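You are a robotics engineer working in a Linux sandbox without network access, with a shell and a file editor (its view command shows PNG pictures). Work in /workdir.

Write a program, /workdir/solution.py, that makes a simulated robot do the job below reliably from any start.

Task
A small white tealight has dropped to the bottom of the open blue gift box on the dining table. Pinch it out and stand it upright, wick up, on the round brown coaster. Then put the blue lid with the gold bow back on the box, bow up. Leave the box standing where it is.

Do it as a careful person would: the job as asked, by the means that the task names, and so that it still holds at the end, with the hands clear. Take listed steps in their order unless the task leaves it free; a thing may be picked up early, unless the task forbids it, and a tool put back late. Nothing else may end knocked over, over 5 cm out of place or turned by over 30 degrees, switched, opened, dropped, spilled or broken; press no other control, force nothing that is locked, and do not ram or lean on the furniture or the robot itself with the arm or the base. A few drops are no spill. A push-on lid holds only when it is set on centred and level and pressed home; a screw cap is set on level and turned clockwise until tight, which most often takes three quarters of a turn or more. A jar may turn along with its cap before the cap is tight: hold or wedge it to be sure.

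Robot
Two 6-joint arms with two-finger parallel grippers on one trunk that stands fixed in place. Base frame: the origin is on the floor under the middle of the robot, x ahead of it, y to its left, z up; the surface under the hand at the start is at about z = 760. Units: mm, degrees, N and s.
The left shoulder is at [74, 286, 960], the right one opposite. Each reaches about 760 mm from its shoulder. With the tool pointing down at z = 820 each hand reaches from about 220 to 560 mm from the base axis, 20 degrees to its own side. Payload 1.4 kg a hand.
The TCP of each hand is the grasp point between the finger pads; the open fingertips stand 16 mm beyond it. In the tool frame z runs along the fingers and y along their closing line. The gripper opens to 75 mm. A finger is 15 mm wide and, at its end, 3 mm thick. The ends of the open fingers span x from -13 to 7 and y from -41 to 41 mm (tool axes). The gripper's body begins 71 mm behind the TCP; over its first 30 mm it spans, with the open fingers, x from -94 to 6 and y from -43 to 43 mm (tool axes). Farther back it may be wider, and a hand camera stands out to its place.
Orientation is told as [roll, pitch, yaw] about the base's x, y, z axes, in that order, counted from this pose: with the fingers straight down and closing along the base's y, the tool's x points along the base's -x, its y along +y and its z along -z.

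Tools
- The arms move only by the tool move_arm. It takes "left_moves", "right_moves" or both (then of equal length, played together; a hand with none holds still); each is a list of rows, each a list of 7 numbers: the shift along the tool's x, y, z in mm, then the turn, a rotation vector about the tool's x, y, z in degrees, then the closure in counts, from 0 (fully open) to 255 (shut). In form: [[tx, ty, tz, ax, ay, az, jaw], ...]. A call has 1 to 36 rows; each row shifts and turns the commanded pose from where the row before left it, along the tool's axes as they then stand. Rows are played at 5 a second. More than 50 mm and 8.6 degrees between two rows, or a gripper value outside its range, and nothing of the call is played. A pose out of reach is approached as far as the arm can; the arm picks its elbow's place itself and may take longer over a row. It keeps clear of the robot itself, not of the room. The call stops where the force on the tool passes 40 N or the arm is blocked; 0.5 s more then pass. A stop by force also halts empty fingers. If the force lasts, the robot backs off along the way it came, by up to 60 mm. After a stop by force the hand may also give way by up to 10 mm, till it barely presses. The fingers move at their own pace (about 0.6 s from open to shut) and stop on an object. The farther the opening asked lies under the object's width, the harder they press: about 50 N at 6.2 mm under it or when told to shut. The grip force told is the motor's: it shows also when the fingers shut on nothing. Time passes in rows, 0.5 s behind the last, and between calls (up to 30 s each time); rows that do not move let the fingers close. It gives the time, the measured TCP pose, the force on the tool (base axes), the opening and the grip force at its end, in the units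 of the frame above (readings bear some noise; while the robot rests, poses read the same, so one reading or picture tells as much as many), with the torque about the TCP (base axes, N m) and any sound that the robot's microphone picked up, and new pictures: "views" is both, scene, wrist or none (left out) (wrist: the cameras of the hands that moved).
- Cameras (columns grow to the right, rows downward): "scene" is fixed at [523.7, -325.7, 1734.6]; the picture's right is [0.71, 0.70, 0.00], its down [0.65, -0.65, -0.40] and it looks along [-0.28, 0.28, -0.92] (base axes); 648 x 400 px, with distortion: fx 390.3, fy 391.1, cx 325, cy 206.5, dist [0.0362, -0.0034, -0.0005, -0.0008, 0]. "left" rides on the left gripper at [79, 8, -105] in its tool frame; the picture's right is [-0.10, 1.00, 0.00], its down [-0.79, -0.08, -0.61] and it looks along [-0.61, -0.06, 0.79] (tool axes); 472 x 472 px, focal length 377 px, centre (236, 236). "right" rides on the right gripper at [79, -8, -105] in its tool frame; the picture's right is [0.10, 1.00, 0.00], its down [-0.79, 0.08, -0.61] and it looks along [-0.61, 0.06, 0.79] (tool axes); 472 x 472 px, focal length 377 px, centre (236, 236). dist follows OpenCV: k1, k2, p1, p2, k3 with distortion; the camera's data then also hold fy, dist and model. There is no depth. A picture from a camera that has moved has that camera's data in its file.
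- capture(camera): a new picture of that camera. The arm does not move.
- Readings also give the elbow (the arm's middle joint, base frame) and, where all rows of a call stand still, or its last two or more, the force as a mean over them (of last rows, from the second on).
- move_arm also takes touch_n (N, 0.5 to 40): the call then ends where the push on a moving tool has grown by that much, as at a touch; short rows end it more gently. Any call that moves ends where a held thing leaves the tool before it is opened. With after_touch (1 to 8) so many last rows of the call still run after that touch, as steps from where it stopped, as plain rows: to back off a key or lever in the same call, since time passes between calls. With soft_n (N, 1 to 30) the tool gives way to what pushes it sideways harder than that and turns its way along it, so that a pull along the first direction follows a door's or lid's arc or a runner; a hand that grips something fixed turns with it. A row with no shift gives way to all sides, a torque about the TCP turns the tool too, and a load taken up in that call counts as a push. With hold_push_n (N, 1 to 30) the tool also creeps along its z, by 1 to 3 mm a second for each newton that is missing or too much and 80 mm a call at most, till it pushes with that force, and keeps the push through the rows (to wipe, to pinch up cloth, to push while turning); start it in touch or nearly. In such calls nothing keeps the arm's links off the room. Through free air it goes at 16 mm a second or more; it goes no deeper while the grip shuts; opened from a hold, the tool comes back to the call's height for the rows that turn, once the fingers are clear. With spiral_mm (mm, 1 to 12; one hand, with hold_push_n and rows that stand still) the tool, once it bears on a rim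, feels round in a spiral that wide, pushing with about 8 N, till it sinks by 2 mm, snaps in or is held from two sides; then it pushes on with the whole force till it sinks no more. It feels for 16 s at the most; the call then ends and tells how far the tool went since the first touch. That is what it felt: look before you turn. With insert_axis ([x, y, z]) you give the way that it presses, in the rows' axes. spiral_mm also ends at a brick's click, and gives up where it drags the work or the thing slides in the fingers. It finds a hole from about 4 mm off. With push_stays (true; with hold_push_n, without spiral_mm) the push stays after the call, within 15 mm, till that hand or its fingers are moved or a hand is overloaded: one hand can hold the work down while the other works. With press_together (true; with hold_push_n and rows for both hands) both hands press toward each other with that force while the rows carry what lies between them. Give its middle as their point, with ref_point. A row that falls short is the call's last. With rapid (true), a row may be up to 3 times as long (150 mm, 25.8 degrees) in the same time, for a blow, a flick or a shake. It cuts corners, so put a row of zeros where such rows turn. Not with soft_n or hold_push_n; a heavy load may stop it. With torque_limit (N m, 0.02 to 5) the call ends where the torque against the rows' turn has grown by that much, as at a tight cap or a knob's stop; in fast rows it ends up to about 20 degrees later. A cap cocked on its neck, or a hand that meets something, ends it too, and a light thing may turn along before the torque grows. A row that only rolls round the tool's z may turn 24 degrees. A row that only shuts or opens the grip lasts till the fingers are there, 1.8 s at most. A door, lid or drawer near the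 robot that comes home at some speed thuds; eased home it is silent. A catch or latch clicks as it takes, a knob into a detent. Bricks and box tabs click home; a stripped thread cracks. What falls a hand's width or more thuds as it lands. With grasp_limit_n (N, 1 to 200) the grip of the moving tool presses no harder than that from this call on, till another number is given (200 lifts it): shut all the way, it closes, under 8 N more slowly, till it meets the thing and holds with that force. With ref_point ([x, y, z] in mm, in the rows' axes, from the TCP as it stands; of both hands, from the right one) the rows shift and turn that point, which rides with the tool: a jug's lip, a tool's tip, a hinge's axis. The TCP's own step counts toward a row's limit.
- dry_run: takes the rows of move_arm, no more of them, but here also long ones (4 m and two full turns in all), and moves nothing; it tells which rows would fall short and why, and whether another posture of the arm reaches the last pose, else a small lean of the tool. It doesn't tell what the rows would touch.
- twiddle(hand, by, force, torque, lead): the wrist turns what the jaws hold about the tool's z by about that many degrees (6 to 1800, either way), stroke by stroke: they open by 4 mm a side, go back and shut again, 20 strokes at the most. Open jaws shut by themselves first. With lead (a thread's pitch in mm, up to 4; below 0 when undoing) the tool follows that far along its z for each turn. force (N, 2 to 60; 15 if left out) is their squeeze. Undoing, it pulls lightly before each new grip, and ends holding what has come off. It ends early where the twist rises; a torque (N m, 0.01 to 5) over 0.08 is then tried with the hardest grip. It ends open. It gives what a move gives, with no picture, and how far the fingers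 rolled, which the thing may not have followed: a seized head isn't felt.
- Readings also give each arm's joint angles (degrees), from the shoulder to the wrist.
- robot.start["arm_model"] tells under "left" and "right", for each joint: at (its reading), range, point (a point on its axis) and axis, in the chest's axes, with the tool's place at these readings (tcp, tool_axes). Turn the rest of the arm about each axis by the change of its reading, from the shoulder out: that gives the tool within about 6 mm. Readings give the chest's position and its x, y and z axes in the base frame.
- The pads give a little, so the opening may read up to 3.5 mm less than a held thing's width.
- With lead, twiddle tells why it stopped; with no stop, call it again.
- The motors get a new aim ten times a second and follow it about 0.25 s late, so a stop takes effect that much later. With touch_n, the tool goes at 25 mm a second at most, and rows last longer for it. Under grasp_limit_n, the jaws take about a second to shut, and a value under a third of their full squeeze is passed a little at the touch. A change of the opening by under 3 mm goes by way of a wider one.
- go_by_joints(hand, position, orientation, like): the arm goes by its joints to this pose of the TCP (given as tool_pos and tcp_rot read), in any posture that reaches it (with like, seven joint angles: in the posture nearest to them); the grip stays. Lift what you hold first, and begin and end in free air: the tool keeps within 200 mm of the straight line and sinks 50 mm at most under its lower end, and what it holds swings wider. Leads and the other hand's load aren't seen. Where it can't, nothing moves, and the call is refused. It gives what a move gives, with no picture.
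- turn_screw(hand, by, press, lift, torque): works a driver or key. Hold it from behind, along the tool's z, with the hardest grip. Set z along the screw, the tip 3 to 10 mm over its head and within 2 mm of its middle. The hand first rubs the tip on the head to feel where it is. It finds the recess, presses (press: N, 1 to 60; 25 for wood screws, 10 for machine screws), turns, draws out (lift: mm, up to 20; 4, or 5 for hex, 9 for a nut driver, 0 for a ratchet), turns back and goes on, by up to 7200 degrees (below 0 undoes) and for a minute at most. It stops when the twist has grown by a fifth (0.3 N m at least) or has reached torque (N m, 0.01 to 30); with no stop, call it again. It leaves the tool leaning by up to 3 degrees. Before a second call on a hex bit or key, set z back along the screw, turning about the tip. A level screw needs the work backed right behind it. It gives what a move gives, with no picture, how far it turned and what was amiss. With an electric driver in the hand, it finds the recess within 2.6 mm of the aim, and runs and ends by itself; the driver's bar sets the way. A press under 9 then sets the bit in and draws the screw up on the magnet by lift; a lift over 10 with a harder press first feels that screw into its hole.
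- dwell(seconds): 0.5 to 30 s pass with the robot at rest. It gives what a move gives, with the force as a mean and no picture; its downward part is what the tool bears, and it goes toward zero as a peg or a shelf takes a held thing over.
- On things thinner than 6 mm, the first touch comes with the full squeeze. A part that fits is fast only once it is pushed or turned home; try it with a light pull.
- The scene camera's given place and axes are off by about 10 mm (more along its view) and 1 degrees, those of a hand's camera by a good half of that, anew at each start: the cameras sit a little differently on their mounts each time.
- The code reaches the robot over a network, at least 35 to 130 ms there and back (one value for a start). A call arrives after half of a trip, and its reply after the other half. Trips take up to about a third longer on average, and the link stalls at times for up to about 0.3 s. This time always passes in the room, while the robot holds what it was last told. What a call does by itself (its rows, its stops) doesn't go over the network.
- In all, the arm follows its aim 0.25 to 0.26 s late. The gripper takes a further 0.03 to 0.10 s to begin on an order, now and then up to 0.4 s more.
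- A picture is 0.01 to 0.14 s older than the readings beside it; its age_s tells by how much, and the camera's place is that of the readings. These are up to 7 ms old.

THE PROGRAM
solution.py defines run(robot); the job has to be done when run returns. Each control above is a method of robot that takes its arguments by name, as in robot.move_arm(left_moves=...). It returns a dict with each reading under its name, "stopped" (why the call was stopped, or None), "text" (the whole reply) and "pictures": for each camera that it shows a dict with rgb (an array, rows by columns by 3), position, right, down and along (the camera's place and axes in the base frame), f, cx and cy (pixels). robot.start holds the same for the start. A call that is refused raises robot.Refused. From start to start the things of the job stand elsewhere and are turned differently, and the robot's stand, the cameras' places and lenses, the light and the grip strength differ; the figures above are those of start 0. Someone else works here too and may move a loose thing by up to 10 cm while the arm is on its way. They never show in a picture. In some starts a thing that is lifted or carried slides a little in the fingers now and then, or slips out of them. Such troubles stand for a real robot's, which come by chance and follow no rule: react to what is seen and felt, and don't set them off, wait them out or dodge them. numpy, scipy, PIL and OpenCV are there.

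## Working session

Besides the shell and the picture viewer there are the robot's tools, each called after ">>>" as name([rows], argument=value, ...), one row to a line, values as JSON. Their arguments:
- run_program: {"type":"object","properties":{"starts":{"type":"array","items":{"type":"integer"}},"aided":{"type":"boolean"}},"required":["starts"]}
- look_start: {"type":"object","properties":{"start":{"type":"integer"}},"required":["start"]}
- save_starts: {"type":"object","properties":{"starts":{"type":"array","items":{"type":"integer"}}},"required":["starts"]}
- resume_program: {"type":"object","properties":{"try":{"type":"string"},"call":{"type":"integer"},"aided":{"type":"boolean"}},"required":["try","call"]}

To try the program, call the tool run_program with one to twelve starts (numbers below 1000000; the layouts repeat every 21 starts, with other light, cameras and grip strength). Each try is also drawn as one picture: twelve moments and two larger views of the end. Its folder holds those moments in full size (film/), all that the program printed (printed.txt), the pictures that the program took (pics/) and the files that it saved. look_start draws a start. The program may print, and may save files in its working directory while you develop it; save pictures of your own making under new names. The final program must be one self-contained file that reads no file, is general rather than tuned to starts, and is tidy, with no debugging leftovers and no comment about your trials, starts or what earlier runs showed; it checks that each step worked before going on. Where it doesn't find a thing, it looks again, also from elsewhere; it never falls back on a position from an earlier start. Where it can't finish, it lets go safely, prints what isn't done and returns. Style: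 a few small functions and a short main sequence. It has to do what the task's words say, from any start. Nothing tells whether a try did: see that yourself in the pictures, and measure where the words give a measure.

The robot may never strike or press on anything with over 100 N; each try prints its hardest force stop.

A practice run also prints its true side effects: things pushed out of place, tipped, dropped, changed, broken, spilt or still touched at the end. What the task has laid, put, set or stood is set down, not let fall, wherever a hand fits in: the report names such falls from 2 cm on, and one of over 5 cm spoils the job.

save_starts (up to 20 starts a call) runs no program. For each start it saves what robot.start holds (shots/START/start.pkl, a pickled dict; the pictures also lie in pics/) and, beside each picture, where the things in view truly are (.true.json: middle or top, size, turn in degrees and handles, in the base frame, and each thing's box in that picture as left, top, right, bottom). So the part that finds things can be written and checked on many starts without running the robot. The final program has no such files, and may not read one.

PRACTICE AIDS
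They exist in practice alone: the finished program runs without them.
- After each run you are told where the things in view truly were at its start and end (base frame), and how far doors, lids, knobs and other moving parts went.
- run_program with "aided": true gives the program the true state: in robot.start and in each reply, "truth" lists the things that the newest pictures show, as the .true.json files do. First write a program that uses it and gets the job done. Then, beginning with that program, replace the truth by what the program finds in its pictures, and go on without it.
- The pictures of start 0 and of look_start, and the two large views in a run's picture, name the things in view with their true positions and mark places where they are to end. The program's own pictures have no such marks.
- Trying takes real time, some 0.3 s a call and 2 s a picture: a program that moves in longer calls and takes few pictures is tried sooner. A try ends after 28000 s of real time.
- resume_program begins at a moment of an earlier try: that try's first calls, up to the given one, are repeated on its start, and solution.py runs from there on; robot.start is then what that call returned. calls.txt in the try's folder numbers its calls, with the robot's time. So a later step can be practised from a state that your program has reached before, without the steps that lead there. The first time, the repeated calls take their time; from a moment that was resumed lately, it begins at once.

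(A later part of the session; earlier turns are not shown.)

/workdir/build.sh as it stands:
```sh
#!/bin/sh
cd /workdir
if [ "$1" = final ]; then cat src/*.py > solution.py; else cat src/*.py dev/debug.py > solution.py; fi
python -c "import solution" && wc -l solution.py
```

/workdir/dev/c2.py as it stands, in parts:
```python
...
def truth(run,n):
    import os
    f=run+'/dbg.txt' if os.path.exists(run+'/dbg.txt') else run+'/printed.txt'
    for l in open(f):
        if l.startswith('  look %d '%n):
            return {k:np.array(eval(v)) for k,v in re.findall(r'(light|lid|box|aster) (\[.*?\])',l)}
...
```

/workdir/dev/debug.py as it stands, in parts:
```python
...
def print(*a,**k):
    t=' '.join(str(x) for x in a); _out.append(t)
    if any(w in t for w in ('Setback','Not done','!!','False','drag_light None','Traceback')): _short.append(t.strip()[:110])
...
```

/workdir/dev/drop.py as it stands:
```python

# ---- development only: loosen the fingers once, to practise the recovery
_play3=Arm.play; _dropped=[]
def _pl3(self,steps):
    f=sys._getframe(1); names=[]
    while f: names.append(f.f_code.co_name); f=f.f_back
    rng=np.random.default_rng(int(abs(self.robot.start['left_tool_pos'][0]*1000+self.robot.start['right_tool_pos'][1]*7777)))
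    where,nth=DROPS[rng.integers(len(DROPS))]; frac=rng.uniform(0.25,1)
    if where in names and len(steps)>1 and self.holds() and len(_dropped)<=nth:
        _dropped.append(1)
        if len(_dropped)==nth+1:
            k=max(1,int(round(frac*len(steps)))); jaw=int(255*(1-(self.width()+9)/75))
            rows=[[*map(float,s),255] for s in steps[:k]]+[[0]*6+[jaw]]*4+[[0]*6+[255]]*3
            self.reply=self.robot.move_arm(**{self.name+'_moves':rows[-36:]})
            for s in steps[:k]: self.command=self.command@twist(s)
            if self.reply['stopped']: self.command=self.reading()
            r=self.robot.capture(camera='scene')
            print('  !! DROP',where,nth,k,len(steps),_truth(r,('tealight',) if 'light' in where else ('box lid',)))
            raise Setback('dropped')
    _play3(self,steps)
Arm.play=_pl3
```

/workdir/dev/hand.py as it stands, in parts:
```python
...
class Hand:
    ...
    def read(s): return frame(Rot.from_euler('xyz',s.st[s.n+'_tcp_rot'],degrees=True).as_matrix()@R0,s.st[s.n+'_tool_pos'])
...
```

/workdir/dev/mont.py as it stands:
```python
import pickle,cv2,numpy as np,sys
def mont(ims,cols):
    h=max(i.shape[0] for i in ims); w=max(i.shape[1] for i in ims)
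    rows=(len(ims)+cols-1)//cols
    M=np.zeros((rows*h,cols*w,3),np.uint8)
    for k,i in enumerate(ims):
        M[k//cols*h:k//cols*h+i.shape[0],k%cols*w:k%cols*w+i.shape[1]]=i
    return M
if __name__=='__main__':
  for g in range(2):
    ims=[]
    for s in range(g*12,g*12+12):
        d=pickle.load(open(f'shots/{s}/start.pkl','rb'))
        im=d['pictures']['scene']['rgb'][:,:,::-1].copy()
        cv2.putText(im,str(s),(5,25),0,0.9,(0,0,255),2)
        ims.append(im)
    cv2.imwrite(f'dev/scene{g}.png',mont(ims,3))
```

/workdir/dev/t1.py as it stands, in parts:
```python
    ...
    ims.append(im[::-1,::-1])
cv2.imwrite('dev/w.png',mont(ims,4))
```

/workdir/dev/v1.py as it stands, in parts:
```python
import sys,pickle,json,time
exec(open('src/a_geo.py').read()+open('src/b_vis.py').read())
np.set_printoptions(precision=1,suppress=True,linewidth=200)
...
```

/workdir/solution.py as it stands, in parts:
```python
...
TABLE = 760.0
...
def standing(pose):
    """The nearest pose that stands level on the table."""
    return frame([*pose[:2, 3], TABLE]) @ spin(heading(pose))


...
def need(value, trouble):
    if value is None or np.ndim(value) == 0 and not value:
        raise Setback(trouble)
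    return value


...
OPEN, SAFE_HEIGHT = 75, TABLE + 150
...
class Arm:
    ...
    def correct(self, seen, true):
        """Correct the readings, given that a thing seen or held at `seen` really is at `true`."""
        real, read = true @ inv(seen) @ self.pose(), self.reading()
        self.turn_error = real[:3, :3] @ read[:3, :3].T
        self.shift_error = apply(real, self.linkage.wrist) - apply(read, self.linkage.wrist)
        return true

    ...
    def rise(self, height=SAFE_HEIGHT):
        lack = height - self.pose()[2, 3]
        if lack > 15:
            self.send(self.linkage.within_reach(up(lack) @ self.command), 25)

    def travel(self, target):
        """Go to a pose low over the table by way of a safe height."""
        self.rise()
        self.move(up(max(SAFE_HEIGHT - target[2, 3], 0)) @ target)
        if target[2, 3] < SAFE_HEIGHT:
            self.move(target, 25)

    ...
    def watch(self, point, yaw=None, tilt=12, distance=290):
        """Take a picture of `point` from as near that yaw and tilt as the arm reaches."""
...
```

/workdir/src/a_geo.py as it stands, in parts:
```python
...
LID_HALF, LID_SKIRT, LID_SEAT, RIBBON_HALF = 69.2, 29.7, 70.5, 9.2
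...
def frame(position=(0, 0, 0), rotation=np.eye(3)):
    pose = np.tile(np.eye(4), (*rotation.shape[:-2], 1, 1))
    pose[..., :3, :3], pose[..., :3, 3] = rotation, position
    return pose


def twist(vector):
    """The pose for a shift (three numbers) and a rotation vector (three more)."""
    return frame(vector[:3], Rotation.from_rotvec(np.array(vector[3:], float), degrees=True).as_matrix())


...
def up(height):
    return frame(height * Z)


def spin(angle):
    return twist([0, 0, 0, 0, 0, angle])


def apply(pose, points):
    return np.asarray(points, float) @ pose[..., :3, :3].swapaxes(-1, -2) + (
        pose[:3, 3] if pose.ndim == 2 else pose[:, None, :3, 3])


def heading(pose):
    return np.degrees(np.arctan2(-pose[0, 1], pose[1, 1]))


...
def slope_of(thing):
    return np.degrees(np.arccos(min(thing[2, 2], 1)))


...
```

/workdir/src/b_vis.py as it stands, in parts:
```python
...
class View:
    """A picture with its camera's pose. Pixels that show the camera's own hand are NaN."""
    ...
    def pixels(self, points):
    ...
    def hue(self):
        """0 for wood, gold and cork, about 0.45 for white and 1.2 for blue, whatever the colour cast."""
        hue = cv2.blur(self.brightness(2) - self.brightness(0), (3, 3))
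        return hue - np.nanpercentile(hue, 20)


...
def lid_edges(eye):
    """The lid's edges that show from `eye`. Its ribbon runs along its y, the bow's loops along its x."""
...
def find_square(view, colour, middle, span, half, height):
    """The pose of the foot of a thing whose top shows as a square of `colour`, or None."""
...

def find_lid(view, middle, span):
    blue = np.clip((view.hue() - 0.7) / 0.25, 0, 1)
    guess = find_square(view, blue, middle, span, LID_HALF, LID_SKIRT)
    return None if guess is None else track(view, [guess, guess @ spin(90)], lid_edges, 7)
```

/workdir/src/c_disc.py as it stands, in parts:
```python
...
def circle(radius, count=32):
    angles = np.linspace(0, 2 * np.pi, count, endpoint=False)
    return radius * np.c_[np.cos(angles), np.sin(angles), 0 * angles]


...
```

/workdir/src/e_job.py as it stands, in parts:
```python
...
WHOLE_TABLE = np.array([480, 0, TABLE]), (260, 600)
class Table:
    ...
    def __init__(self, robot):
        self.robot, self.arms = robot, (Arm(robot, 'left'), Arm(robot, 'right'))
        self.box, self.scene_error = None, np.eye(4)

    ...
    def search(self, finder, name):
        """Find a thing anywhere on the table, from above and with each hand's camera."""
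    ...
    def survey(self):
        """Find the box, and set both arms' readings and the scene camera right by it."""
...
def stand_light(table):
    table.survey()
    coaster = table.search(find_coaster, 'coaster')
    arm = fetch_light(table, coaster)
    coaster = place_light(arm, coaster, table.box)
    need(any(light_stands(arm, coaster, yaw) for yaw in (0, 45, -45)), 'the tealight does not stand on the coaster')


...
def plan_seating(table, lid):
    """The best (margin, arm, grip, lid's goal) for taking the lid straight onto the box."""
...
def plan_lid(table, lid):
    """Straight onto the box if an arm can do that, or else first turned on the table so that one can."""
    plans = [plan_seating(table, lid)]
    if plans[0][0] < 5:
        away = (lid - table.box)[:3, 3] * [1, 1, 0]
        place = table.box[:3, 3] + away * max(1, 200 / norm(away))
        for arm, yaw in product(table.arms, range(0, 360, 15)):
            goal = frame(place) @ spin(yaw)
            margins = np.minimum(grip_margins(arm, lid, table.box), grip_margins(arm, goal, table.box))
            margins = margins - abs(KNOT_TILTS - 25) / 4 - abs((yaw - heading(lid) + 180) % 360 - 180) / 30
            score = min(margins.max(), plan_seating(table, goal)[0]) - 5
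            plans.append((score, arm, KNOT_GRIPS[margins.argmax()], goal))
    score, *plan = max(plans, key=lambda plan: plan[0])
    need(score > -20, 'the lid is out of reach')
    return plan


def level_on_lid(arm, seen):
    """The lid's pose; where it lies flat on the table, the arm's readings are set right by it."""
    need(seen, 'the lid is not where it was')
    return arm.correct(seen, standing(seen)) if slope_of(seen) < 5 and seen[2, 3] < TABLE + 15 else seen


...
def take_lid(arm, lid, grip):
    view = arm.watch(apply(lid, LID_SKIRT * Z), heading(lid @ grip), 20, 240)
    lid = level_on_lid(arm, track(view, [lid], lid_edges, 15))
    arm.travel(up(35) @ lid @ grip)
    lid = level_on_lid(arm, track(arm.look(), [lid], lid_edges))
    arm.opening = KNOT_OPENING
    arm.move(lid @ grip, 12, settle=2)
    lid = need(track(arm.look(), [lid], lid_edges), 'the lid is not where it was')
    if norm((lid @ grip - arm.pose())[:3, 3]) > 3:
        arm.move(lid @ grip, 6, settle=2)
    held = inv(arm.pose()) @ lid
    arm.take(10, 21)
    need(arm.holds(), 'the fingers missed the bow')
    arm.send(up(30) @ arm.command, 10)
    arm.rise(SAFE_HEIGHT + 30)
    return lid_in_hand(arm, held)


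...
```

>>> run_program(starts=[7,9,10,11,12,13,14,15], aided=true)

```text
start 7: the program ran to its end; ended at 300 s after 314 calls; force stops 0; side effects: none; picture: runs/021_start7/film.png
truly, at the start (base frame, mm): tealight middle [470.0, 151.0, 772.0], turned -90.0 degrees; coaster top [404.0, -117.0, 766.0], turned 112.0 degrees; box lid middle [329.0, 377.0, 786.0], turned 39.0 degrees; gift box middle [470.0, 151.0, 808.0], turned -90.0 degrees; napkin ring middle [320.0, 31.0, 774.0], turned -90.0 degrees; coaster middle [404.0, -117.0, 763.0], turned 112.0 degrees
truly, at the end (base frame, mm): tealight middle [404.0, -122.0, 774.0], turned -141.0 degrees; coaster top [404.0, -117.0, 766.0], turned 112.0 degrees; box lid middle [453.0, 163.0, 880.0], turned 1.0 degrees; gift box middle [470.0, 151.0, 808.0], turned -90.0 degrees; coaster middle [404.0, -117.0, 763.0], turned 112.0 degrees; napkin ring middle [320.0, 31.0, 774.0], turned -90.0 degrees; jar lid middle [642.0, 450.0, 816.0], turned -10.0 degrees; small snowy fir tree middle [735.0, 324.0, 950.0], turned -115.0 degrees
!! DROP hook_lid 0 3 3 x lid [453.0, 163.0, 880.0] y1.0 t18; Setback: dropped; Setback: the box is not in sight; Setback: the box is not in sight; Setback: the box is not in sight; Setback: the box is not in sight; Setback: the box is not in sight; Not done: the lid is not on the box.

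start 9: the program ran to its end; ended at 157 s after 139 calls; force stops 0; side effects: none; picture: runs/021_start9/film.png
truly, at the start (base frame, mm): tealight middle [470.0, -57.0, 772.0], turned -90.0 degrees; coaster top [329.0, -302.0, 766.0], turned -96.0 degrees; box lid middle [343.0, 191.0, 786.0], turned -13.0 degrees; gift box middle [470.0, -57.0, 808.0], turned -90.0 degrees; napkin ring middle [320.0, -177.0, 774.0], turned -90.0 degrees; coaster middle [329.0, -302.0, 763.0], turned -96.0 degrees
truly, at the end (base frame, mm): tealight middle [330.0, -301.0, 774.0], turned -91.0 degrees; coaster top [329.0, -302.0, 766.0], turned -96.0 degrees; box lid middle [473.0, -62.0, 857.0], turned 0.0 degrees; gift box middle [473.0, -62.0, 808.0], turned -90.0 degrees; coaster middle [329.0, -302.0, 763.0], turned -96.0 degrees; napkin ring middle [320.0, -177.0, 774.0], turned -90.0 degrees; jar lid middle [642.0, 450.0, 816.0], turned -10.0 degrees; small snowy fir tree middle [735.0, 324.0, 950.0], turned -115.0 degrees
pinch_light False; pinch_light False; drag_light None; !! DROP take_lid 1 2 5 x lid [337.0, 193.0, 786.0] y-18.0 t0; Setback: dropped

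start 10: the program ran to its end; ended at 357 s after 343 calls; force stops 0; side effects: gift box lid was dropped, not set down; picture: runs/021_start10/film.png
truly, at the start (base frame, mm): tealight middle [520.0, 170.0, 772.0], turned -90.0 degrees; coaster top [479.0, 1.0, 766.0], turned 153.0 degrees; box lid middle [441.0, 402.0, 786.0], turned -33.0 degrees; gift box middle [520.0, 170.0, 808.0], turned -90.0 degrees; napkin ring middle [370.0, 50.0, 774.0], turned -90.0 degrees; coaster middle [479.0, 1.0, 763.0], turned 153.0 degrees
truly, at the end (base frame, mm): tealight middle [479.0, -4.0, 774.0], turned -128.0 degrees; coaster top [479.0, 1.0, 766.0], turned 153.0 degrees; box lid middle [480.0, 316.0, 829.0], turned -20.0 degrees; gift box middle [520.0, 170.0, 808.0], turned -90.0 degrees; napkin ring middle [370.0, 50.0, 774.0], turned -90.0 degrees; coaster middle [479.0, 1.0, 763.0], turned 153.0 degrees; jar lid middle [692.0, 450.0, 816.0], turned -10.0 degrees
!! DROP seat_lid 0 6 14 x lid [480.0, 316.0, 829.0] y-20.0 t48; Setback: dropped; Setback: the lid is not in sight; Setback: the lid is not in sight; Setback: the lid is not in sight; Setback: the lid is not in sight; Setback: the lid is not in sight; Not done: the lid is not on the box.

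start 11: the program ran to its end; ended at 149 s after 123 calls; force stops 0; side effects: none; picture: runs/021_start11/film.png
truly, at the start (base frame, mm): tealight middle [520.0, -196.0, 772.0], turned -90.0 degrees; coaster top [469.0, -428.0, 766.0], turned 5.0 degrees; box lid middle [436.0, 78.0, 786.0], turned 39.0 degrees; gift box middle [520.0, -196.0, 808.0], turned -90.0 degrees; napkin ring middle [370.0, -316.0, 774.0], turned -90.0 degrees; coaster middle [469.0, -428.0, 763.0], turned 5.0 degrees
truly, at the end (base frame, mm): tealight middle [471.0, -431.0, 774.0], turned -109.0 degrees; coaster top [469.0, -428.0, 766.0], turned 5.0 degrees; box lid middle [522.0, -193.0, 857.0], turned 1.0 degrees; gift box middle [523.0, -193.0, 808.0], turned -90.0 degrees; napkin ring middle [370.0, -316.0, 774.0], turned -90.0 degrees; coaster middle [469.0, -428.0, 763.0], turned 5.0 degrees
Setback: the lid is not where it was; !! DROP take_lid 0 2 4 x lid [428.0, 5.0, 786.0] y28.0 t0; Setback: dropped

start 12: the program ran to its end; ended at 314 s after 313 calls; force stops 0; side effects: none; picture: runs/021_start12/film.png
truly, at the start (base frame, mm): tealight middle [536.0, 0.0, 772.0], turned -90.0 degrees; coaster top [625.0, -285.0, 766.0], turned -2.0 degrees; box lid middle [504.0, 328.0, 786.0], turned 74.0 degrees; gift box middle [536.0, 0.0, 808.0], turned -90.0 degrees; napkin ring middle [386.0, -120.0, 774.0], turned -90.0 degrees; coaster middle [625.0, -285.0, 763.0], turned -2.0 degrees
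truly, at the end (base frame, mm): tealight middle [622.0, -288.0, 774.0], turned -87.0 degrees; coaster top [625.0, -285.0, 766.0], turned -2.0 degrees; box lid middle [520.0, -18.0, 879.0], turned -2.0 degrees; gift box middle [536.0, 0.0, 808.0], turned -90.0 degrees; napkin ring middle [386.0, -120.0, 774.0], turned -90.0 degrees; coaster middle [625.0, -285.0, 763.0], turned -2.0 degrees
!! DROP hook_lid 0 1 3 x lid [520.0, -18.0, 879.0] y-2.0 t18; Setback: dropped; Setback: the box is not in sight; Setback: the box is not in sight; Setback: the box is not in sight; Setback: the box is not in sight; Setback: the box is not where it was; Not done: the lid is not on the box.

start 13: the program ran to its end; ended at 180 s after 138 calls; force stops 0; side effects: none; picture: runs/021_start13/film.png
truly, at the start (base frame, mm): tealight middle [470.0, 145.0, 772.0], turned -90.0 degrees; coaster top [345.0, -79.0, 766.0], turned 108.0 degrees; box lid middle [458.0, 462.0, 786.0], turned 118.0 degrees; gift box middle [470.0, 145.0, 808.0], turned -90.0 degrees; coaster middle [345.0, -79.0, 763.0], turned 108.0 degrees; napkin ring middle [320.0, 25.0, 774.0], turned -90.0 degrees
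truly, at the end (base frame, mm): tealight middle [348.0, -81.0, 774.0], turned -141.0 degrees; coaster top [345.0, -79.0, 766.0], turned 107.0 degrees; box lid middle [473.0, 140.0, 857.0], turned 0.0 degrees; gift box middle [474.0, 140.0, 808.0], turned -90.0 degrees; coaster middle [345.0, -79.0, 763.0], turned 107.0 degrees; napkin ring middle [320.0, 25.0, 774.0], turned -90.0 degrees; jar lid middle [642.0, 500.0, 816.0], turned -10.0 degrees
!! DROP hook_lid 1 3 4 x lid [458.0, 150.0, 880.0] y-179.0 t14; Setback: dropped; Setback: the lid is not where it was

start 14: the program ran to its end; ended at 314 s after 305 calls; force stops 0; side effects: none; picture: runs/021_start14/film.png
truly, at the start (base frame, mm): tealight middle [520.0, -34.0, 772.0], turned -90.0 degrees; coaster top [482.0, -285.0, 766.0], turned -150.0 degrees; box lid middle [416.0, 226.0, 786.0], turned -20.0 degrees; gift box middle [520.0, -34.0, 808.0], turned -90.0 degrees; napkin ring middle [370.0, -154.0, 774.0], turned -90.0 degrees; coaster middle [482.0, -285.0, 763.0], turned -150.0 degrees
truly, at the end (base frame, mm): tealight middle [484.0, -282.0, 774.0], turned -86.0 degrees; coaster top [482.0, -285.0, 766.0], turned -149.0 degrees; box lid middle [505.0, -12.0, 878.0], turned -2.0 degrees; gift box middle [520.0, -34.0, 808.0], turned -90.0 degrees; napkin ring middle [370.0, -154.0, 774.0], turned -90.0 degrees; coaster middle [482.0, -285.0, 763.0], turned -149.0 degrees
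!! DROP seat_lid 0 14 15 x lid [505.0, -12.0, 878.0] y-2.0 t19; Setback: dropped; Setback: the box is not in sight; Setback: the box is not in sight; Setback: the box is not in sight; Setback: the box is not in sight; Setback: the box is not in sight; Not done: the lid is not on the box.

start 15: the program ran to its end; ended at 333 s after 341 calls; force stops 0; side effects: none; picture: runs/021_start15/film.png
truly, at the start (base frame, mm): tealight middle [520.0, 192.0, 772.0], turned -90.0 degrees; coaster top [469.0, -104.0, 766.0], turned 157.0 degrees; box lid middle [505.0, 431.0, 786.0], turned -38.0 degrees; gift box middle [520.0, 192.0, 808.0], turned -90.0 degrees; coaster middle [469.0, -104.0, 763.0], turned 157.0 degrees; napkin ring middle [370.0, 72.0, 774.0], turned -90.0 degrees
truly, at the end (base frame, mm): tealight middle [474.0, -107.0, 774.0], turned -127.0 degrees; coaster top [469.0, -105.0, 766.0], turned 157.0 degrees; box lid middle [504.0, 214.0, 879.0], turned -2.0 degrees; gift box middle [519.0, 192.0, 808.0], turned -90.0 degrees; napkin ring middle [370.0, 72.0, 774.0], turned -90.0 degrees; coaster middle [469.0, -105.0, 763.0], turned 157.0 degrees; jar lid middle [692.0, 450.0, 816.0], turned -10.0 degrees
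pinch_light False; drag_light None; drag_light None; !! DROP seat_lid 0 12 13 x lid [504.0, 214.0, 879.0] y-2.0 t18; Setback: dropped; Setback: the box is not in sight; Setback: the box is not in sight; Setback: the box is not in sight; Setback: the box is not in sight; Setback: the box is not in sight; Not done: the lid is not on the box.
```

```bash
cd /workdir; python - <<'E'
import sys,glob,re,pickle; sys.path.insert(0,'/workdir/dev')
from mont import *
ims=[]
for s in (7,10,12,13,14,15):
    run=f'runs/021_start{s}'
    fs=sorted(glob.glob(run+'/pics/*scene.png'))
    txt=open(run+'/dbg.txt').read(); a=txt.index('DROP')
    ns=[int(x) for x in re.findall(r'look (\d+) ',txt[a:])]
    print(s,len(fs),ns[:3],ns[-1])
    ims.append(cv2.imread(fs[-1] if s!=13 else fs[-4]))
cv2.imwrite('dev/w.png',mont(ims,3))
E
grep -A22 DROP runs/021_start13/dbg.txt | cut -c1-170
```

```text
7 71 [18, 19, 20] 77
10 76 [14, 15, 16] 83
12 70 [17, 18, 19] 76
13 10 [18, 19, 20] 37
14 71 [14, 15, 16] 73
15 71 [20, 21, 22] 79
  !! DROP hook_lid 1 3 4 x lid [458.0, 150.0, 880.0] y-179.0 t14
  move l hook_lid<seat_lid<shut_box t=86 [448.3 157.4 908.5] y1 t31 m120 miss [ 0.4 -0.9  7.2] w 14.7
Setback: dropped
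  grip l 0 -> 14.7
  move l retreat<clear<attempt t=92 [449.9 461.3 946.1] y-61 t25 m14 miss [-0.4 -0.8 -0. ] w 14.7
  move l retreat<clear<attempt t=95 [449.9 461.3 806.1] y-61 t25 m62 miss [ 3.5  2.1 16.2] w 14.7
  grip l 45 -> 44.9
  move l park<retreat<clear t=100 [293.2 330.2 959.9] y0 t16 m45 miss [-0.1 -0.7  1.6] w 74.8
  move r park<retreat<clear t=102 [ 304.  -336.2  956.4] y2 t17 m61 miss [ 0.3 -2.4 -1.4] w 75.0
    track box_edges 0.78 [464.4 145.7 759.4] y-0.4 s2.3
  move l watch<survey<shut_box t=104 [413.4 165.1 970.1] y-21 t12 m38 miss [-1.7 -0.7  1.4] w 74.8
  look 18 l watch<survey<shut_box mount 0.98 light [348.0, -81.0, 774.0] y-141.0 t0 | x lid [459.0, 465.0, 786.0] y118.0 t0 | t box [470.0, 145.0, 808.0] y-90.0 t0 | aste
    track box_edges 0.99 [462.7 147.7 760.6] y0.5 s0.2
    correct l [0.  0.  0.6 0.1 0.1 0. ] => [-11.7  -0.7  -0.9] [ 0.4 -1.5  0. ]
  move l park<survey<shut_box t=107 [292.8 330.7 959.1] y0 t16 m44 miss [ 1.4 -1.2  3.7] w 74.8
  move r watch<survey<shut_box t=110 [405.   83.5 954.9] y48 t24 m19 miss [-0.3  2.3  2.8] w 75.0
  look 19 r watch<survey<shut_box mount 1.00 light [348.0, -81.0, 774.0] y-141.0 t0 | x lid [459.0, 465.0, 786.0] y118.0 t0 | t box [470.0, 145.0, 808.0] y-90.0 t0 | aste
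    track box_edges 0.96 [470.3 141.2 761.3] y-0.5 s0.3
    correct r [ 7.6 -6.6  1.3 -0.2 -0.3 -1.1] => [-6.7  6.4 -5.1] [-2.8 -1.8  3.2]
  move r park<survey<shut_box t=113 [ 298.9 -331.7  955.2] y3 t17 m56 miss [ 0.9 -1.4  0.3] w 75.0
    track lid_edges 1.00 [452.7 463.5 748.4] y118.0 s0.1
    plan_lid ('left', 25, '[462.7 147.7 830.5] y-179.5 s0.0')
  move l watch<shut_box<attempt t=115 [402.3 442.5 949.8] y23 t12 m48 miss [-1.9 -1.4  3.2] w 74.8
```

View /workdir/dev/w.png

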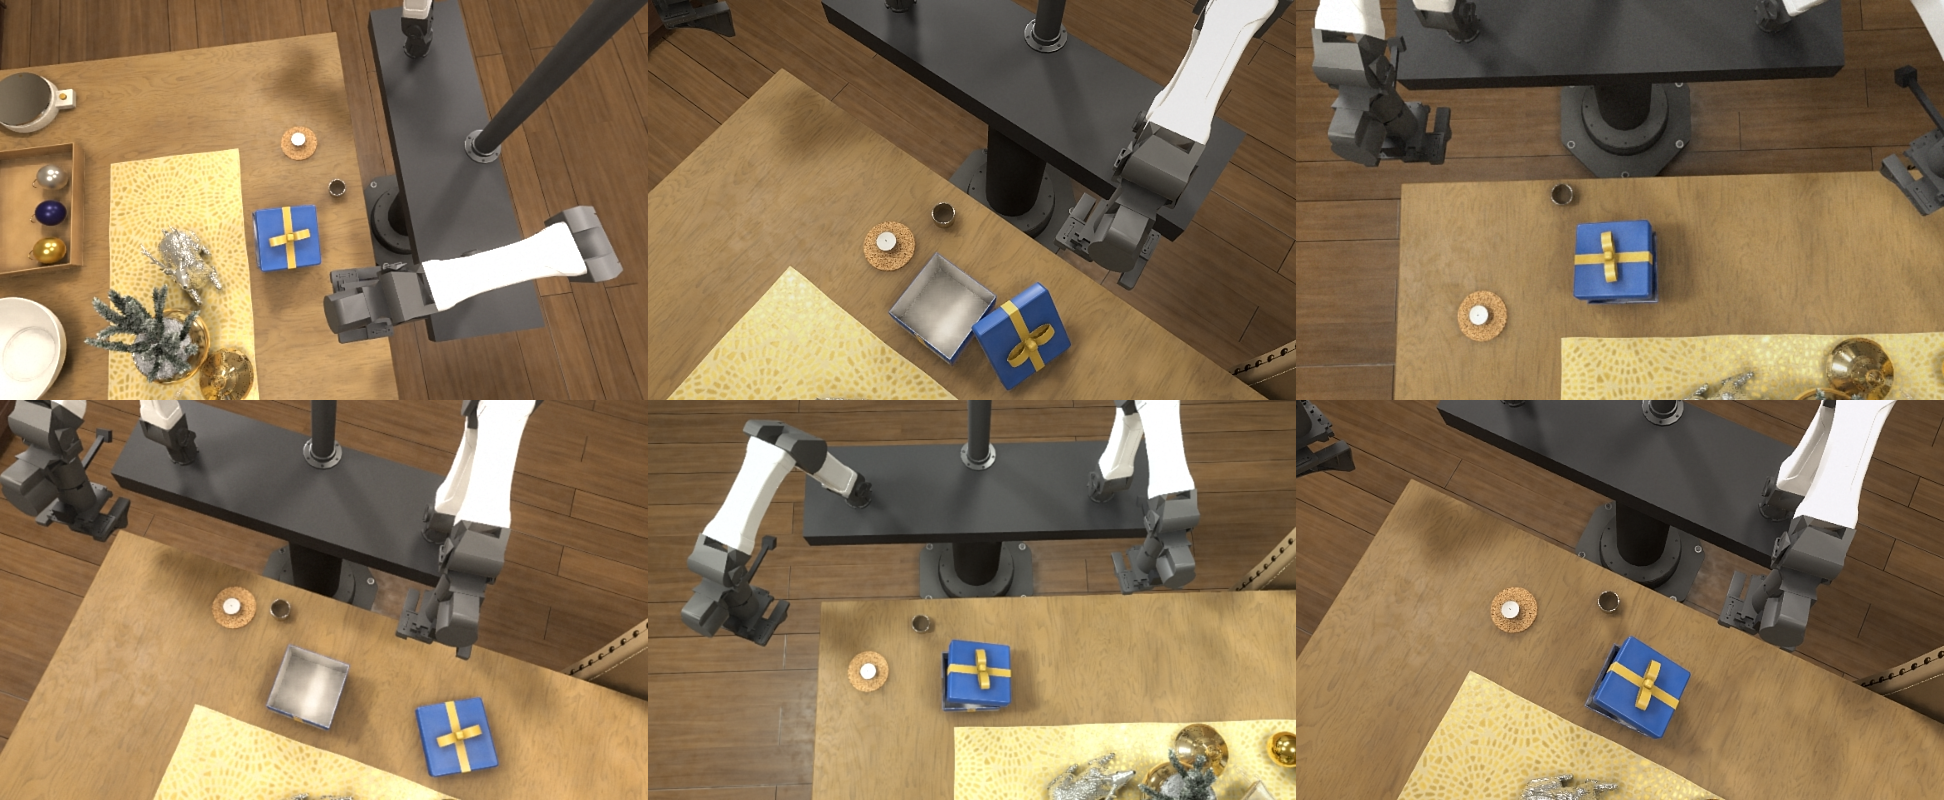

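```bash
cd /workdir && python - <<'E'
def sub(p,a,b):
    s=open(p).read(); assert s.count(a)==1,(p,a); open(p,'w').write(s.replace(a,b))
sub('src/b_vis.py','''def find_lid(view, middle, span):
    blue = np.clip((view.hue() - 0.7) / 0.25, 0, 1)
    guess = find_square(view, blue, middle, span, LID_HALF, LID_SKIRT)
    return None if guess is None else track(view, [guess, guess @ spin(90)], lid_edges, 7)
''','''LID_POSTURES = [(0, 0 * X), (90, 0 * X)] + [(50, 45 * apply(spin(angle), X)) for angle in range(0, 360, 45)]


def find_lid(view, middle, span):
    """The lid's pose, whether it lies on the table, lies on the box or leans on it."""
    blue = np.clip((view.hue() - 0.7) / 0.25, 0, 1)
    flat = find_square(view, blue, middle, span, LID_HALF, LID_SKIRT)
    if flat is None:
        return None
    top = flat @ up(LID_SKIRT)
    sight = (view.pose - top)[:3, 3]
    guesses = [frame(sight * height / sight[2]) @ top @ twist(np.r_[0 * X, slope]) @ spin(quarter) @ up(-LID_SKIRT)
               for (height, slope), quarter in product(LID_POSTURES, (0, 90))]
    return track(view, guesses, lid_edges, 7)
''')
E
cat > dev/t2.py <<'E'
import sys; sys.path.insert(0,'dev')
from c2 import *
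import json
def show(p): return None if p is None else '%s y%.1f s%.1f'%(apply(p,26*Z).round(1),heading(p),slope_of(p))
_t=track; S=[]
def track(view,guesses,model,slack=10,least=0.5):
    global fit
    f0=fit; sh=[]
    def f(*a,**k): r=f0(*a,**k); sh.append(r[0]); return r
    fit=f
    try: r=_t(view,guesses,model,slack,least)
    finally: fit=f0
    S.append(max(sh)); return r
import c1; 
def load(f):
    j=json.load(open(f[:-4]+'.json')); j['rgb']=cv2.imread(f)[:,:,::-1]; return View(j)
ims=[]
for s in (7,10,12,14,15):
    run=f'runs/021_start{s}'; f=sorted(glob.glob(run+'/pics/*scene.png'))[-1]; v=load(f); t=time.time()
    p=find_lid(v,*WHOLE_TABLE)
    print(s,show(p),'%.1fs'%(time.time()-t),None if p is None else round(fit(v,p,lid_edges)[0],2),[l.strip()[-45:] for l in open(run+'/dbg.txt') if 'DROP' in l])
    if p is None: continue
    im=cv2.resize(cv2.imread(f),None,fx=3,fy=3); q0=v.pixels(apply(p,26*Z))*3
    for q in v.pixels(apply(p,lid_edges((inv(p)@v.pose)[:3,3])[:,:3])): cv2.circle(im,tuple(int(round(x*3+1)) for x in q),1,(0,0,255),-1)
    ims.append(cv2.getRectSubPix(im,(360,360),tuple(map(float,q0))))
cv2.imwrite('dev/w.png',mont(ims,5))
bad=0
for d in sorted(glob.glob('shots/*')):
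    st=pickle.load(open(d+'/start.pkl','rb')); v=View(st['pictures']['scene'])
    tj=json.load(open(glob.glob(d+'/pics/*scene.true.json')[0])); tj=tj['things'] if isinstance(tj,dict) and 'things' in tj else tj
    c=[x for x in tj if x['name']=='box lid' and 'centre' in x]
    if not c: continue
    p=find_lid(v,*WHOLE_TABLE)
    if p is None or slope_of(p)>6 or abs(p[2,3]-760)>22 or norm(apply(p,26*Z)-c[0]['centre'])>45: print(d,show(p),c[0]['centre'],c[0]['yaw'],None if p is None else round(fit(v,p,lid_edges)[0],2))
E
python dev/t2.py
```

```text
7 [437.7 159.  870.6] y-1.0 s11.9 1.8s 0.98 ['id 0 3 3 x lid [453.0, 163.0, 880.0] y1.0 t18']
10 [489.4 317.9 818.1] y-20.0 s46.3 2.0s 0.99 ['0 6 14 x lid [480.0, 316.0, 829.0] y-20.0 t48']
12 [521.1  11.8 854. ] y1.5 s18.3 2.1s 0.92 ['d 0 1 3 x lid [520.0, -18.0, 879.0] y-2.0 t18']
14 [501.   -5.6 902.7] y-5.5 s18.4 2.2s 0.96 ['0 14 15 x lid [505.0, -12.0, 878.0] y-2.0 t19']
15 [497.3 211.2 883.3] y-4.4 s18.6 2.2s 0.97 ['0 12 13 x lid [504.0, 214.0, 879.0] y-2.0 t18']
shots/1 [473.6 101.8 780.7] y37.9 s0.7 [517.0, 78.0, 786.0] 38.0 1.0
shots/16 [457.2  86.4 771.7] y89.3 s11.2 [461.0, 97.0, 786.0] 90.0 1.0
shots/30 [343.1 197.4 736.3] y-14.1 s39.1 [343.0, 191.0, 786.0] -13.0 0.62
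shots/39 [408.1 197.9 796.6] y46.9 s17.6 [393.0, 230.0, 786.0] 49.0 0.99
shots/9 [343.5 210.5 801. ] y-12.2 s12.4 [343.0, 191.0, 786.0] -13.0 1.0
```

View /workdir/dev/w.png

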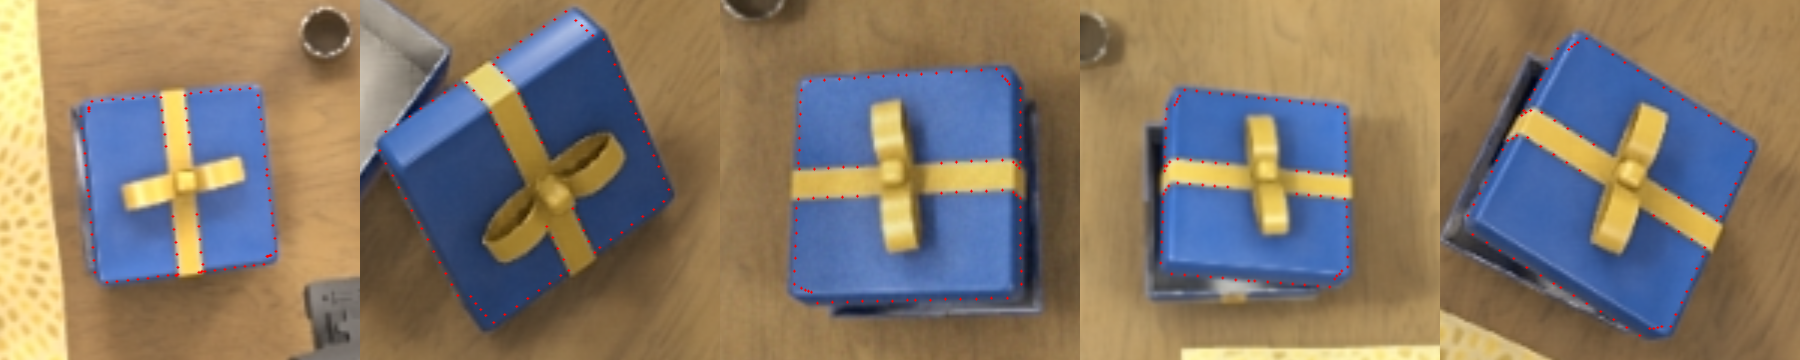

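```bash
cd /workdir && python - <<'E'
def sub(p,a,b):
    s=open(p).read(); assert s.count(a)==1,(p,a); open(p,'w').write(s.replace(a,b))
sub('src/b_vis.py','''    guesses = [frame(sight * height / sight[2]) @ top @ twist(np.r_[0 * X, slope]) @ spin(quarter) @ up(-LID_SKIRT)
               for (height, slope), quarter in product(LID_POSTURES, (0, 90))]
    return track(view, guesses, lid_edges, 7)
''','''    tops = [frame(sight * (TABLE + height - middle[2]) / sight[2]) @ top @ twist(np.r_[0 * X, slope])
            for height, slope in LID_POSTURES]
    return track(view, [top @ spin(yaw) @ up(-LID_SKIRT) for top in tops for yaw in (0, 90)], lid_edges, 7)
''')
sub('src/e_job.py',"self.box, self.scene_error = None, np.eye(4)","self.box, self.lid_place, self.scene_error = None, None, np.eye(4)")
sub('src/e_job.py',"away = (lid - table.box)[:3, 3] * [1, 1, 0]","away = (table.lid_place - table.box)[:3, 3] * [1, 1, 0]")
sub('src/e_job.py','''def level_on_lid(arm, seen):
    """The lid's pose; where it lies flat on the table, the arm's readings are set right by it."""
    need(seen, 'the lid is not where it was')
    return arm.correct(seen, standing(seen)) if slope_of(seen) < 5 and seen[2, 3] < TABLE + 15 else seen
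''','''def lies_flat(lid):
    return slope_of(lid) < 8 and lid[2, 3] < TABLE + 25


def level_on_lid(arm, seen):
    """The lid's pose; where it lies flat on the table, the arm's readings are set right by it."""
    need(seen, 'the lid is not where it was')
    return arm.correct(seen, standing(seen)) if lies_flat(seen) else seen


def locate_lid(table):
    """The lid's pose as a hand's camera sees it. The box is surveyed anew, unless the lid covers it."""
    lid = table.search(find_lid, 'lid')
    if norm((lid - table.box)[:2, 3]) > 110:
        table.survey()
    lid = standing(lid) if lid[2, 3] < TABLE + 25 else lid
    arm = plan_seating(table, lid)[1]
    view = arm.watch(apply(lid, LID_SKIRT * Z))
    seen = track(view, [lid], lid_edges, 20, 0.85)
    lid = level_on_lid(arm, find_lid(view, lid[:3, 3], 150) if seen is None else seen)
    if lies_flat(lid) or table.lid_place is None:
        table.lid_place = lid
    return lid
''')
sub('src/e_job.py','''    lid = level_on_lid(arm, track(view, [lid], lid_edges, 15))
    arm.travel(up(35) @ lid @ grip)
''','''    lid = level_on_lid(arm, track(view, [lid], lid_edges, 20))
    arm.travel(lid @ up(35) @ grip)
''')
sub('src/e_job.py','''    arm.rise(SAFE_HEIGHT + 30)
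    return lid_in_hand''','''    arm.rise(max(SAFE_HEIGHT + 30, lid[2, 3] + 110))
    return lid_in_hand''')
sub('src/e_job.py','''        table.survey()
        lid = standing(table.search(find_lid, 'lid'))
        arm = plan_lid(table, lid)[0]
        lid = level_on_lid(arm, find_lid(arm.watch(apply(lid, LID_SKIRT * Z)), lid[:3, 3], 150))
''','''        lid = locate_lid(table)
''')
E
./build.sh; (echo "DROPS=[('seat_lid',0),('seat_lid',0),('hook_lid',0),('hook_lid',1),('take_lid',0),('take_lid',1)]"; cat dev/drop.py) >> solution.py; python -c "import solution"; grep -h "correct" -B1 runs/01[145]*/dbg.txt | grep "track lid_edges" | awk '{print $NF}' | sed 's/s//' | sort -n | tail -5; grep -h -A1 "look.*watch<shut_box" runs/01[145]*/dbg.txt | grep track | sed 's/.*\[//' | awk '{print $3,$NF}' | sort -n | sed -n '1,3p;$p'
```

```text
1076 solution.py
9.1
9.2
9.2
9.3
9.3
746. s3.2
754.1] s2.2
754.9] s1.2
763.9] s2.9
```

>>> run_program(starts=[7,10,12,14,15,16,17,18], aided=true)

```text
start 7: the program ran to its end; ended at 124 s after 107 calls; force stops 0; side effects: none; picture: runs/022_start7/film.png
truly, at the start (base frame, mm): tealight middle [470.0, 151.0, 772.0], turned -90.0 degrees; coaster top [404.0, -117.0, 766.0], turned 112.0 degrees; box lid middle [329.0, 377.0, 786.0], turned 39.0 degrees; gift box middle [470.0, 151.0, 808.0], turned -90.0 degrees; napkin ring middle [320.0, 31.0, 774.0], turned -90.0 degrees; coaster middle [404.0, -117.0, 763.0], turned 112.0 degrees
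truly, at the end (base frame, mm): tealight middle [404.0, -119.0, 774.0], turned -141.0 degrees; coaster top [404.0, -117.0, 766.0], turned 112.0 degrees; box lid middle [471.0, 148.0, 857.0], turned 0.0 degrees; gift box middle [471.0, 148.0, 808.0], turned -90.0 degrees; coaster middle [404.0, -117.0, 763.0], turned 112.0 degrees; napkin ring middle [320.0, 31.0, 774.0], turned -90.0 degrees; jar lid middle [642.0, 450.0, 816.0], turned -10.0 degrees; small snowy fir tree middle [735.0, 324.0, 950.0], turned -115.0 degrees
!! DROP hook_lid 0 3 3 x lid [452.0, 163.0, 879.0] y1.0 t18; Setback: dropped

start 10: the program ran to its end; ended at 128 s after 109 calls; force stops 0; side effects: none; picture: runs/022_start10/film.png
truly, at the start (base frame, mm): tealight middle [520.0, 170.0, 772.0], turned -90.0 degrees; coaster top [479.0, 1.0, 766.0], turned 153.0 degrees; box lid middle [441.0, 402.0, 786.0], turned -33.0 degrees; gift box middle [520.0, 170.0, 808.0], turned -90.0 degrees; napkin ring middle [370.0, 50.0, 774.0], turned -90.0 degrees; coaster middle [479.0, 1.0, 763.0], turned 153.0 degrees
truly, at the end (base frame, mm): tealight middle [480.0, -3.0, 774.0], turned -128.0 degrees; coaster top [479.0, 1.0, 766.0], turned 153.0 degrees; box lid middle [522.0, 166.0, 857.0], turned 0.0 degrees; gift box middle [522.0, 167.0, 808.0], turned -90.0 degrees; napkin ring middle [370.0, 50.0, 774.0], turned -90.0 degrees; coaster middle [479.0, 1.0, 763.0], turned 153.0 degrees; jar lid middle [692.0, 450.0, 816.0], turned -10.0 degrees
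!! DROP seat_lid 0 6 14 x lid [474.0, 320.0, 829.0] y-24.0 t47; Setback: dropped

start 12: the program ran to its end; ended at 156 s after 121 calls; force stops 0; side effects: none; picture: runs/022_start12/film.png
truly, at the start (base frame, mm): tealight middle [536.0, 0.0, 772.0], turned -90.0 degrees; coaster top [625.0, -285.0, 766.0], turned -2.0 degrees; box lid middle [504.0, 328.0, 786.0], turned 74.0 degrees; gift box middle [536.0, 0.0, 808.0], turned -90.0 degrees; napkin ring middle [386.0, -120.0, 774.0], turned -90.0 degrees; coaster middle [625.0, -285.0, 763.0], turned -2.0 degrees
truly, at the end (base frame, mm): tealight middle [624.0, -289.0, 774.0], turned -87.0 degrees; coaster top [625.0, -285.0, 766.0], turned -2.0 degrees; box lid middle [538.0, -8.0, 857.0], turned -2.0 degrees; gift box middle [539.0, -7.0, 808.0], turned -92.0 degrees; napkin ring middle [386.0, -120.0, 774.0], turned -90.0 degrees; coaster middle [625.0, -285.0, 763.0], turned -2.0 degrees
Setback: the lid is not where it was; !! DROP hook_lid 0 1 3 x lid [523.0, -20.0, 879.0] y-5.0 t18; Setback: dropped

start 14: the program ran to its end; ended at 143 s after 113 calls; force stops 0; side effects: none; picture: runs/022_start14/film.png
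truly, at the start (base frame, mm): tealight middle [520.0, -34.0, 772.0], turned -90.0 degrees; coaster top [482.0, -285.0, 766.0], turned -150.0 degrees; box lid middle [416.0, 226.0, 786.0], turned -20.0 degrees; gift box middle [520.0, -34.0, 808.0], turned -90.0 degrees; napkin ring middle [370.0, -154.0, 774.0], turned -90.0 degrees; coaster middle [482.0, -285.0, 763.0], turned -150.0 degrees
truly, at the end (base frame, mm): tealight middle [485.0, -282.0, 774.0], turned -86.0 degrees; coaster top [482.0, -285.0, 766.0], turned -149.0 degrees; box lid middle [527.0, -32.0, 857.0], turned 1.0 degrees; gift box middle [527.0, -31.0, 808.0], turned -89.0 degrees; napkin ring middle [370.0, -154.0, 774.0], turned -90.0 degrees; coaster middle [482.0, -285.0, 763.0], turned -149.0 degrees
Setback: the lid is not where it was; !! DROP seat_lid 0 10 11 x lid [503.0, -19.0, 879.0] y-3.0 t18; Setback: dropped

start 15: the program ran to its end; ended at 116 s after 97 calls; force stops 0; side effects: none; picture: runs/022_start15/film.png
truly, at the start (base frame, mm): tealight middle [520.0, 192.0, 772.0], turned -90.0 degrees; coaster top [469.0, -104.0, 766.0], turned 157.0 degrees; box lid middle [505.0, 431.0, 786.0], turned -38.0 degrees; gift box middle [520.0, 192.0, 808.0], turned -90.0 degrees; coaster middle [469.0, -104.0, 763.0], turned 157.0 degrees; napkin ring middle [370.0, 72.0, 774.0], turned -90.0 degrees
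truly, at the end (base frame, mm): tealight middle [471.0, -107.0, 774.0], turned -137.0 degrees; coaster top [470.0, -105.0, 766.0], turned 157.0 degrees; box lid middle [524.0, 186.0, 857.0], turned -1.0 degrees; napkin ring middle [370.0, 72.0, 774.0], turned -90.0 degrees; coaster middle [470.0, -105.0, 763.0], turned 157.0 degrees; jar lid middle [692.0, 450.0, 816.0], turned -10.0 degrees
!! DROP seat_lid 0 13 14 x lid [508.0, 207.0, 880.0] y-3.0 t18; Setback: dropped

start 16: the program ran to its end; ended at 137 s after 108 calls; force stops 0; side effects: none; picture: runs/022_start16/film.png
truly, at the start (base frame, mm): tealight middle [520.0, -52.0, 772.0], turned -90.0 degrees; coaster top [526.0, -242.0, 766.0], turned 148.0 degrees; box lid middle [461.0, 97.0, 786.0], turned 90.0 degrees; gift box middle [520.0, -52.0, 808.0], turned -90.0 degrees; napkin ring middle [370.0, -172.0, 774.0], turned -90.0 degrees; coaster middle [526.0, -242.0, 763.0], turned 148.0 degrees
truly, at the end (base frame, mm): tealight middle [529.0, -242.0, 774.0], turned -81.0 degrees; coaster top [526.0, -242.0, 766.0], turned 148.0 degrees; box lid middle [523.0, -55.0, 857.0], turned -180.0 degrees; gift box middle [523.0, -56.0, 808.0], turned -90.0 degrees; napkin ring middle [370.0, -172.0, 774.0], turned -90.0 degrees; coaster middle [526.0, -242.0, 763.0], turned 148.0 degrees
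!! DROP take_lid 0 3 4 x lid [457.0, 98.0, 788.0] y88.0 t1; Setback: dropped

start 17: the program ran to its end; ended at 152 s after 130 calls; force stops 0; side effects: none; picture: runs/022_start17/film.png
truly, at the start (base frame, mm): tealight middle [520.0, -148.0, 772.0], turned -90.0 degrees; coaster top [566.0, -387.0, 766.0], turned 11.0 degrees; box lid middle [446.0, 29.0, 786.0], turned 37.0 degrees; gift box middle [520.0, -148.0, 808.0], turned -90.0 degrees; napkin ring middle [370.0, -268.0, 774.0], turned -90.0 degrees; coaster middle [566.0, -387.0, 763.0], turned 11.0 degrees
truly, at the end (base frame, mm): tealight middle [570.0, -388.0, 774.0], turned -104.0 degrees; coaster top [567.0, -387.0, 766.0], turned 11.0 degrees; box lid middle [523.0, -145.0, 857.0], turned 1.0 degrees; gift box middle [523.0, -144.0, 808.0], turned -89.0 degrees; napkin ring middle [370.0, -268.0, 774.0], turned -90.0 degrees; coaster middle [567.0, -387.0, 763.0], turned 11.0 degrees; jar lid middle [692.0, 400.0, 816.0], turned -10.0 degrees
pinch_light False; drag_light None; !! DROP hook_lid 1 2 4 x lid [506.0, -162.0, 880.0] y-1.0 t18; Setback: dropped

start 18: the program ran to its end; ended at 217 s after 176 calls; force stops 0; side effects: none; picture: runs/022_start18/film.png
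truly, at the start (base frame, mm): tealight middle [520.0, -37.0, 772.0], turned -90.0 degrees; coaster top [566.0, -193.0, 766.0], turned 3.0 degrees; box lid middle [393.0, 230.0, 786.0], turned 49.0 degrees; gift box middle [520.0, -37.0, 808.0], turned -90.0 degrees; napkin ring middle [370.0, -157.0, 774.0], turned -90.0 degrees; coaster middle [566.0, -193.0, 763.0], turned 3.0 degrees
truly, at the end (base frame, mm): tealight middle [567.0, -194.0, 774.0], turned -81.0 degrees; coaster top [566.0, -193.0, 766.0], turned 4.0 degrees; box lid middle [504.0, -37.0, 857.0], turned 2.0 degrees; gift box middle [504.0, -38.0, 808.0], turned -88.0 degrees; napkin ring middle [370.0, -157.0, 774.0], turned -90.0 degrees; coaster middle [566.0, -193.0, 763.0], turned 4.0 degrees
Setback: the lid is not where it was; !! DROP hook_lid 0 1 3 x lid [515.0, -37.0, 869.0] y0.0 t11; Setback: dropped; Setback: the lid is not in sight; Setback: the lid is not in sight
```

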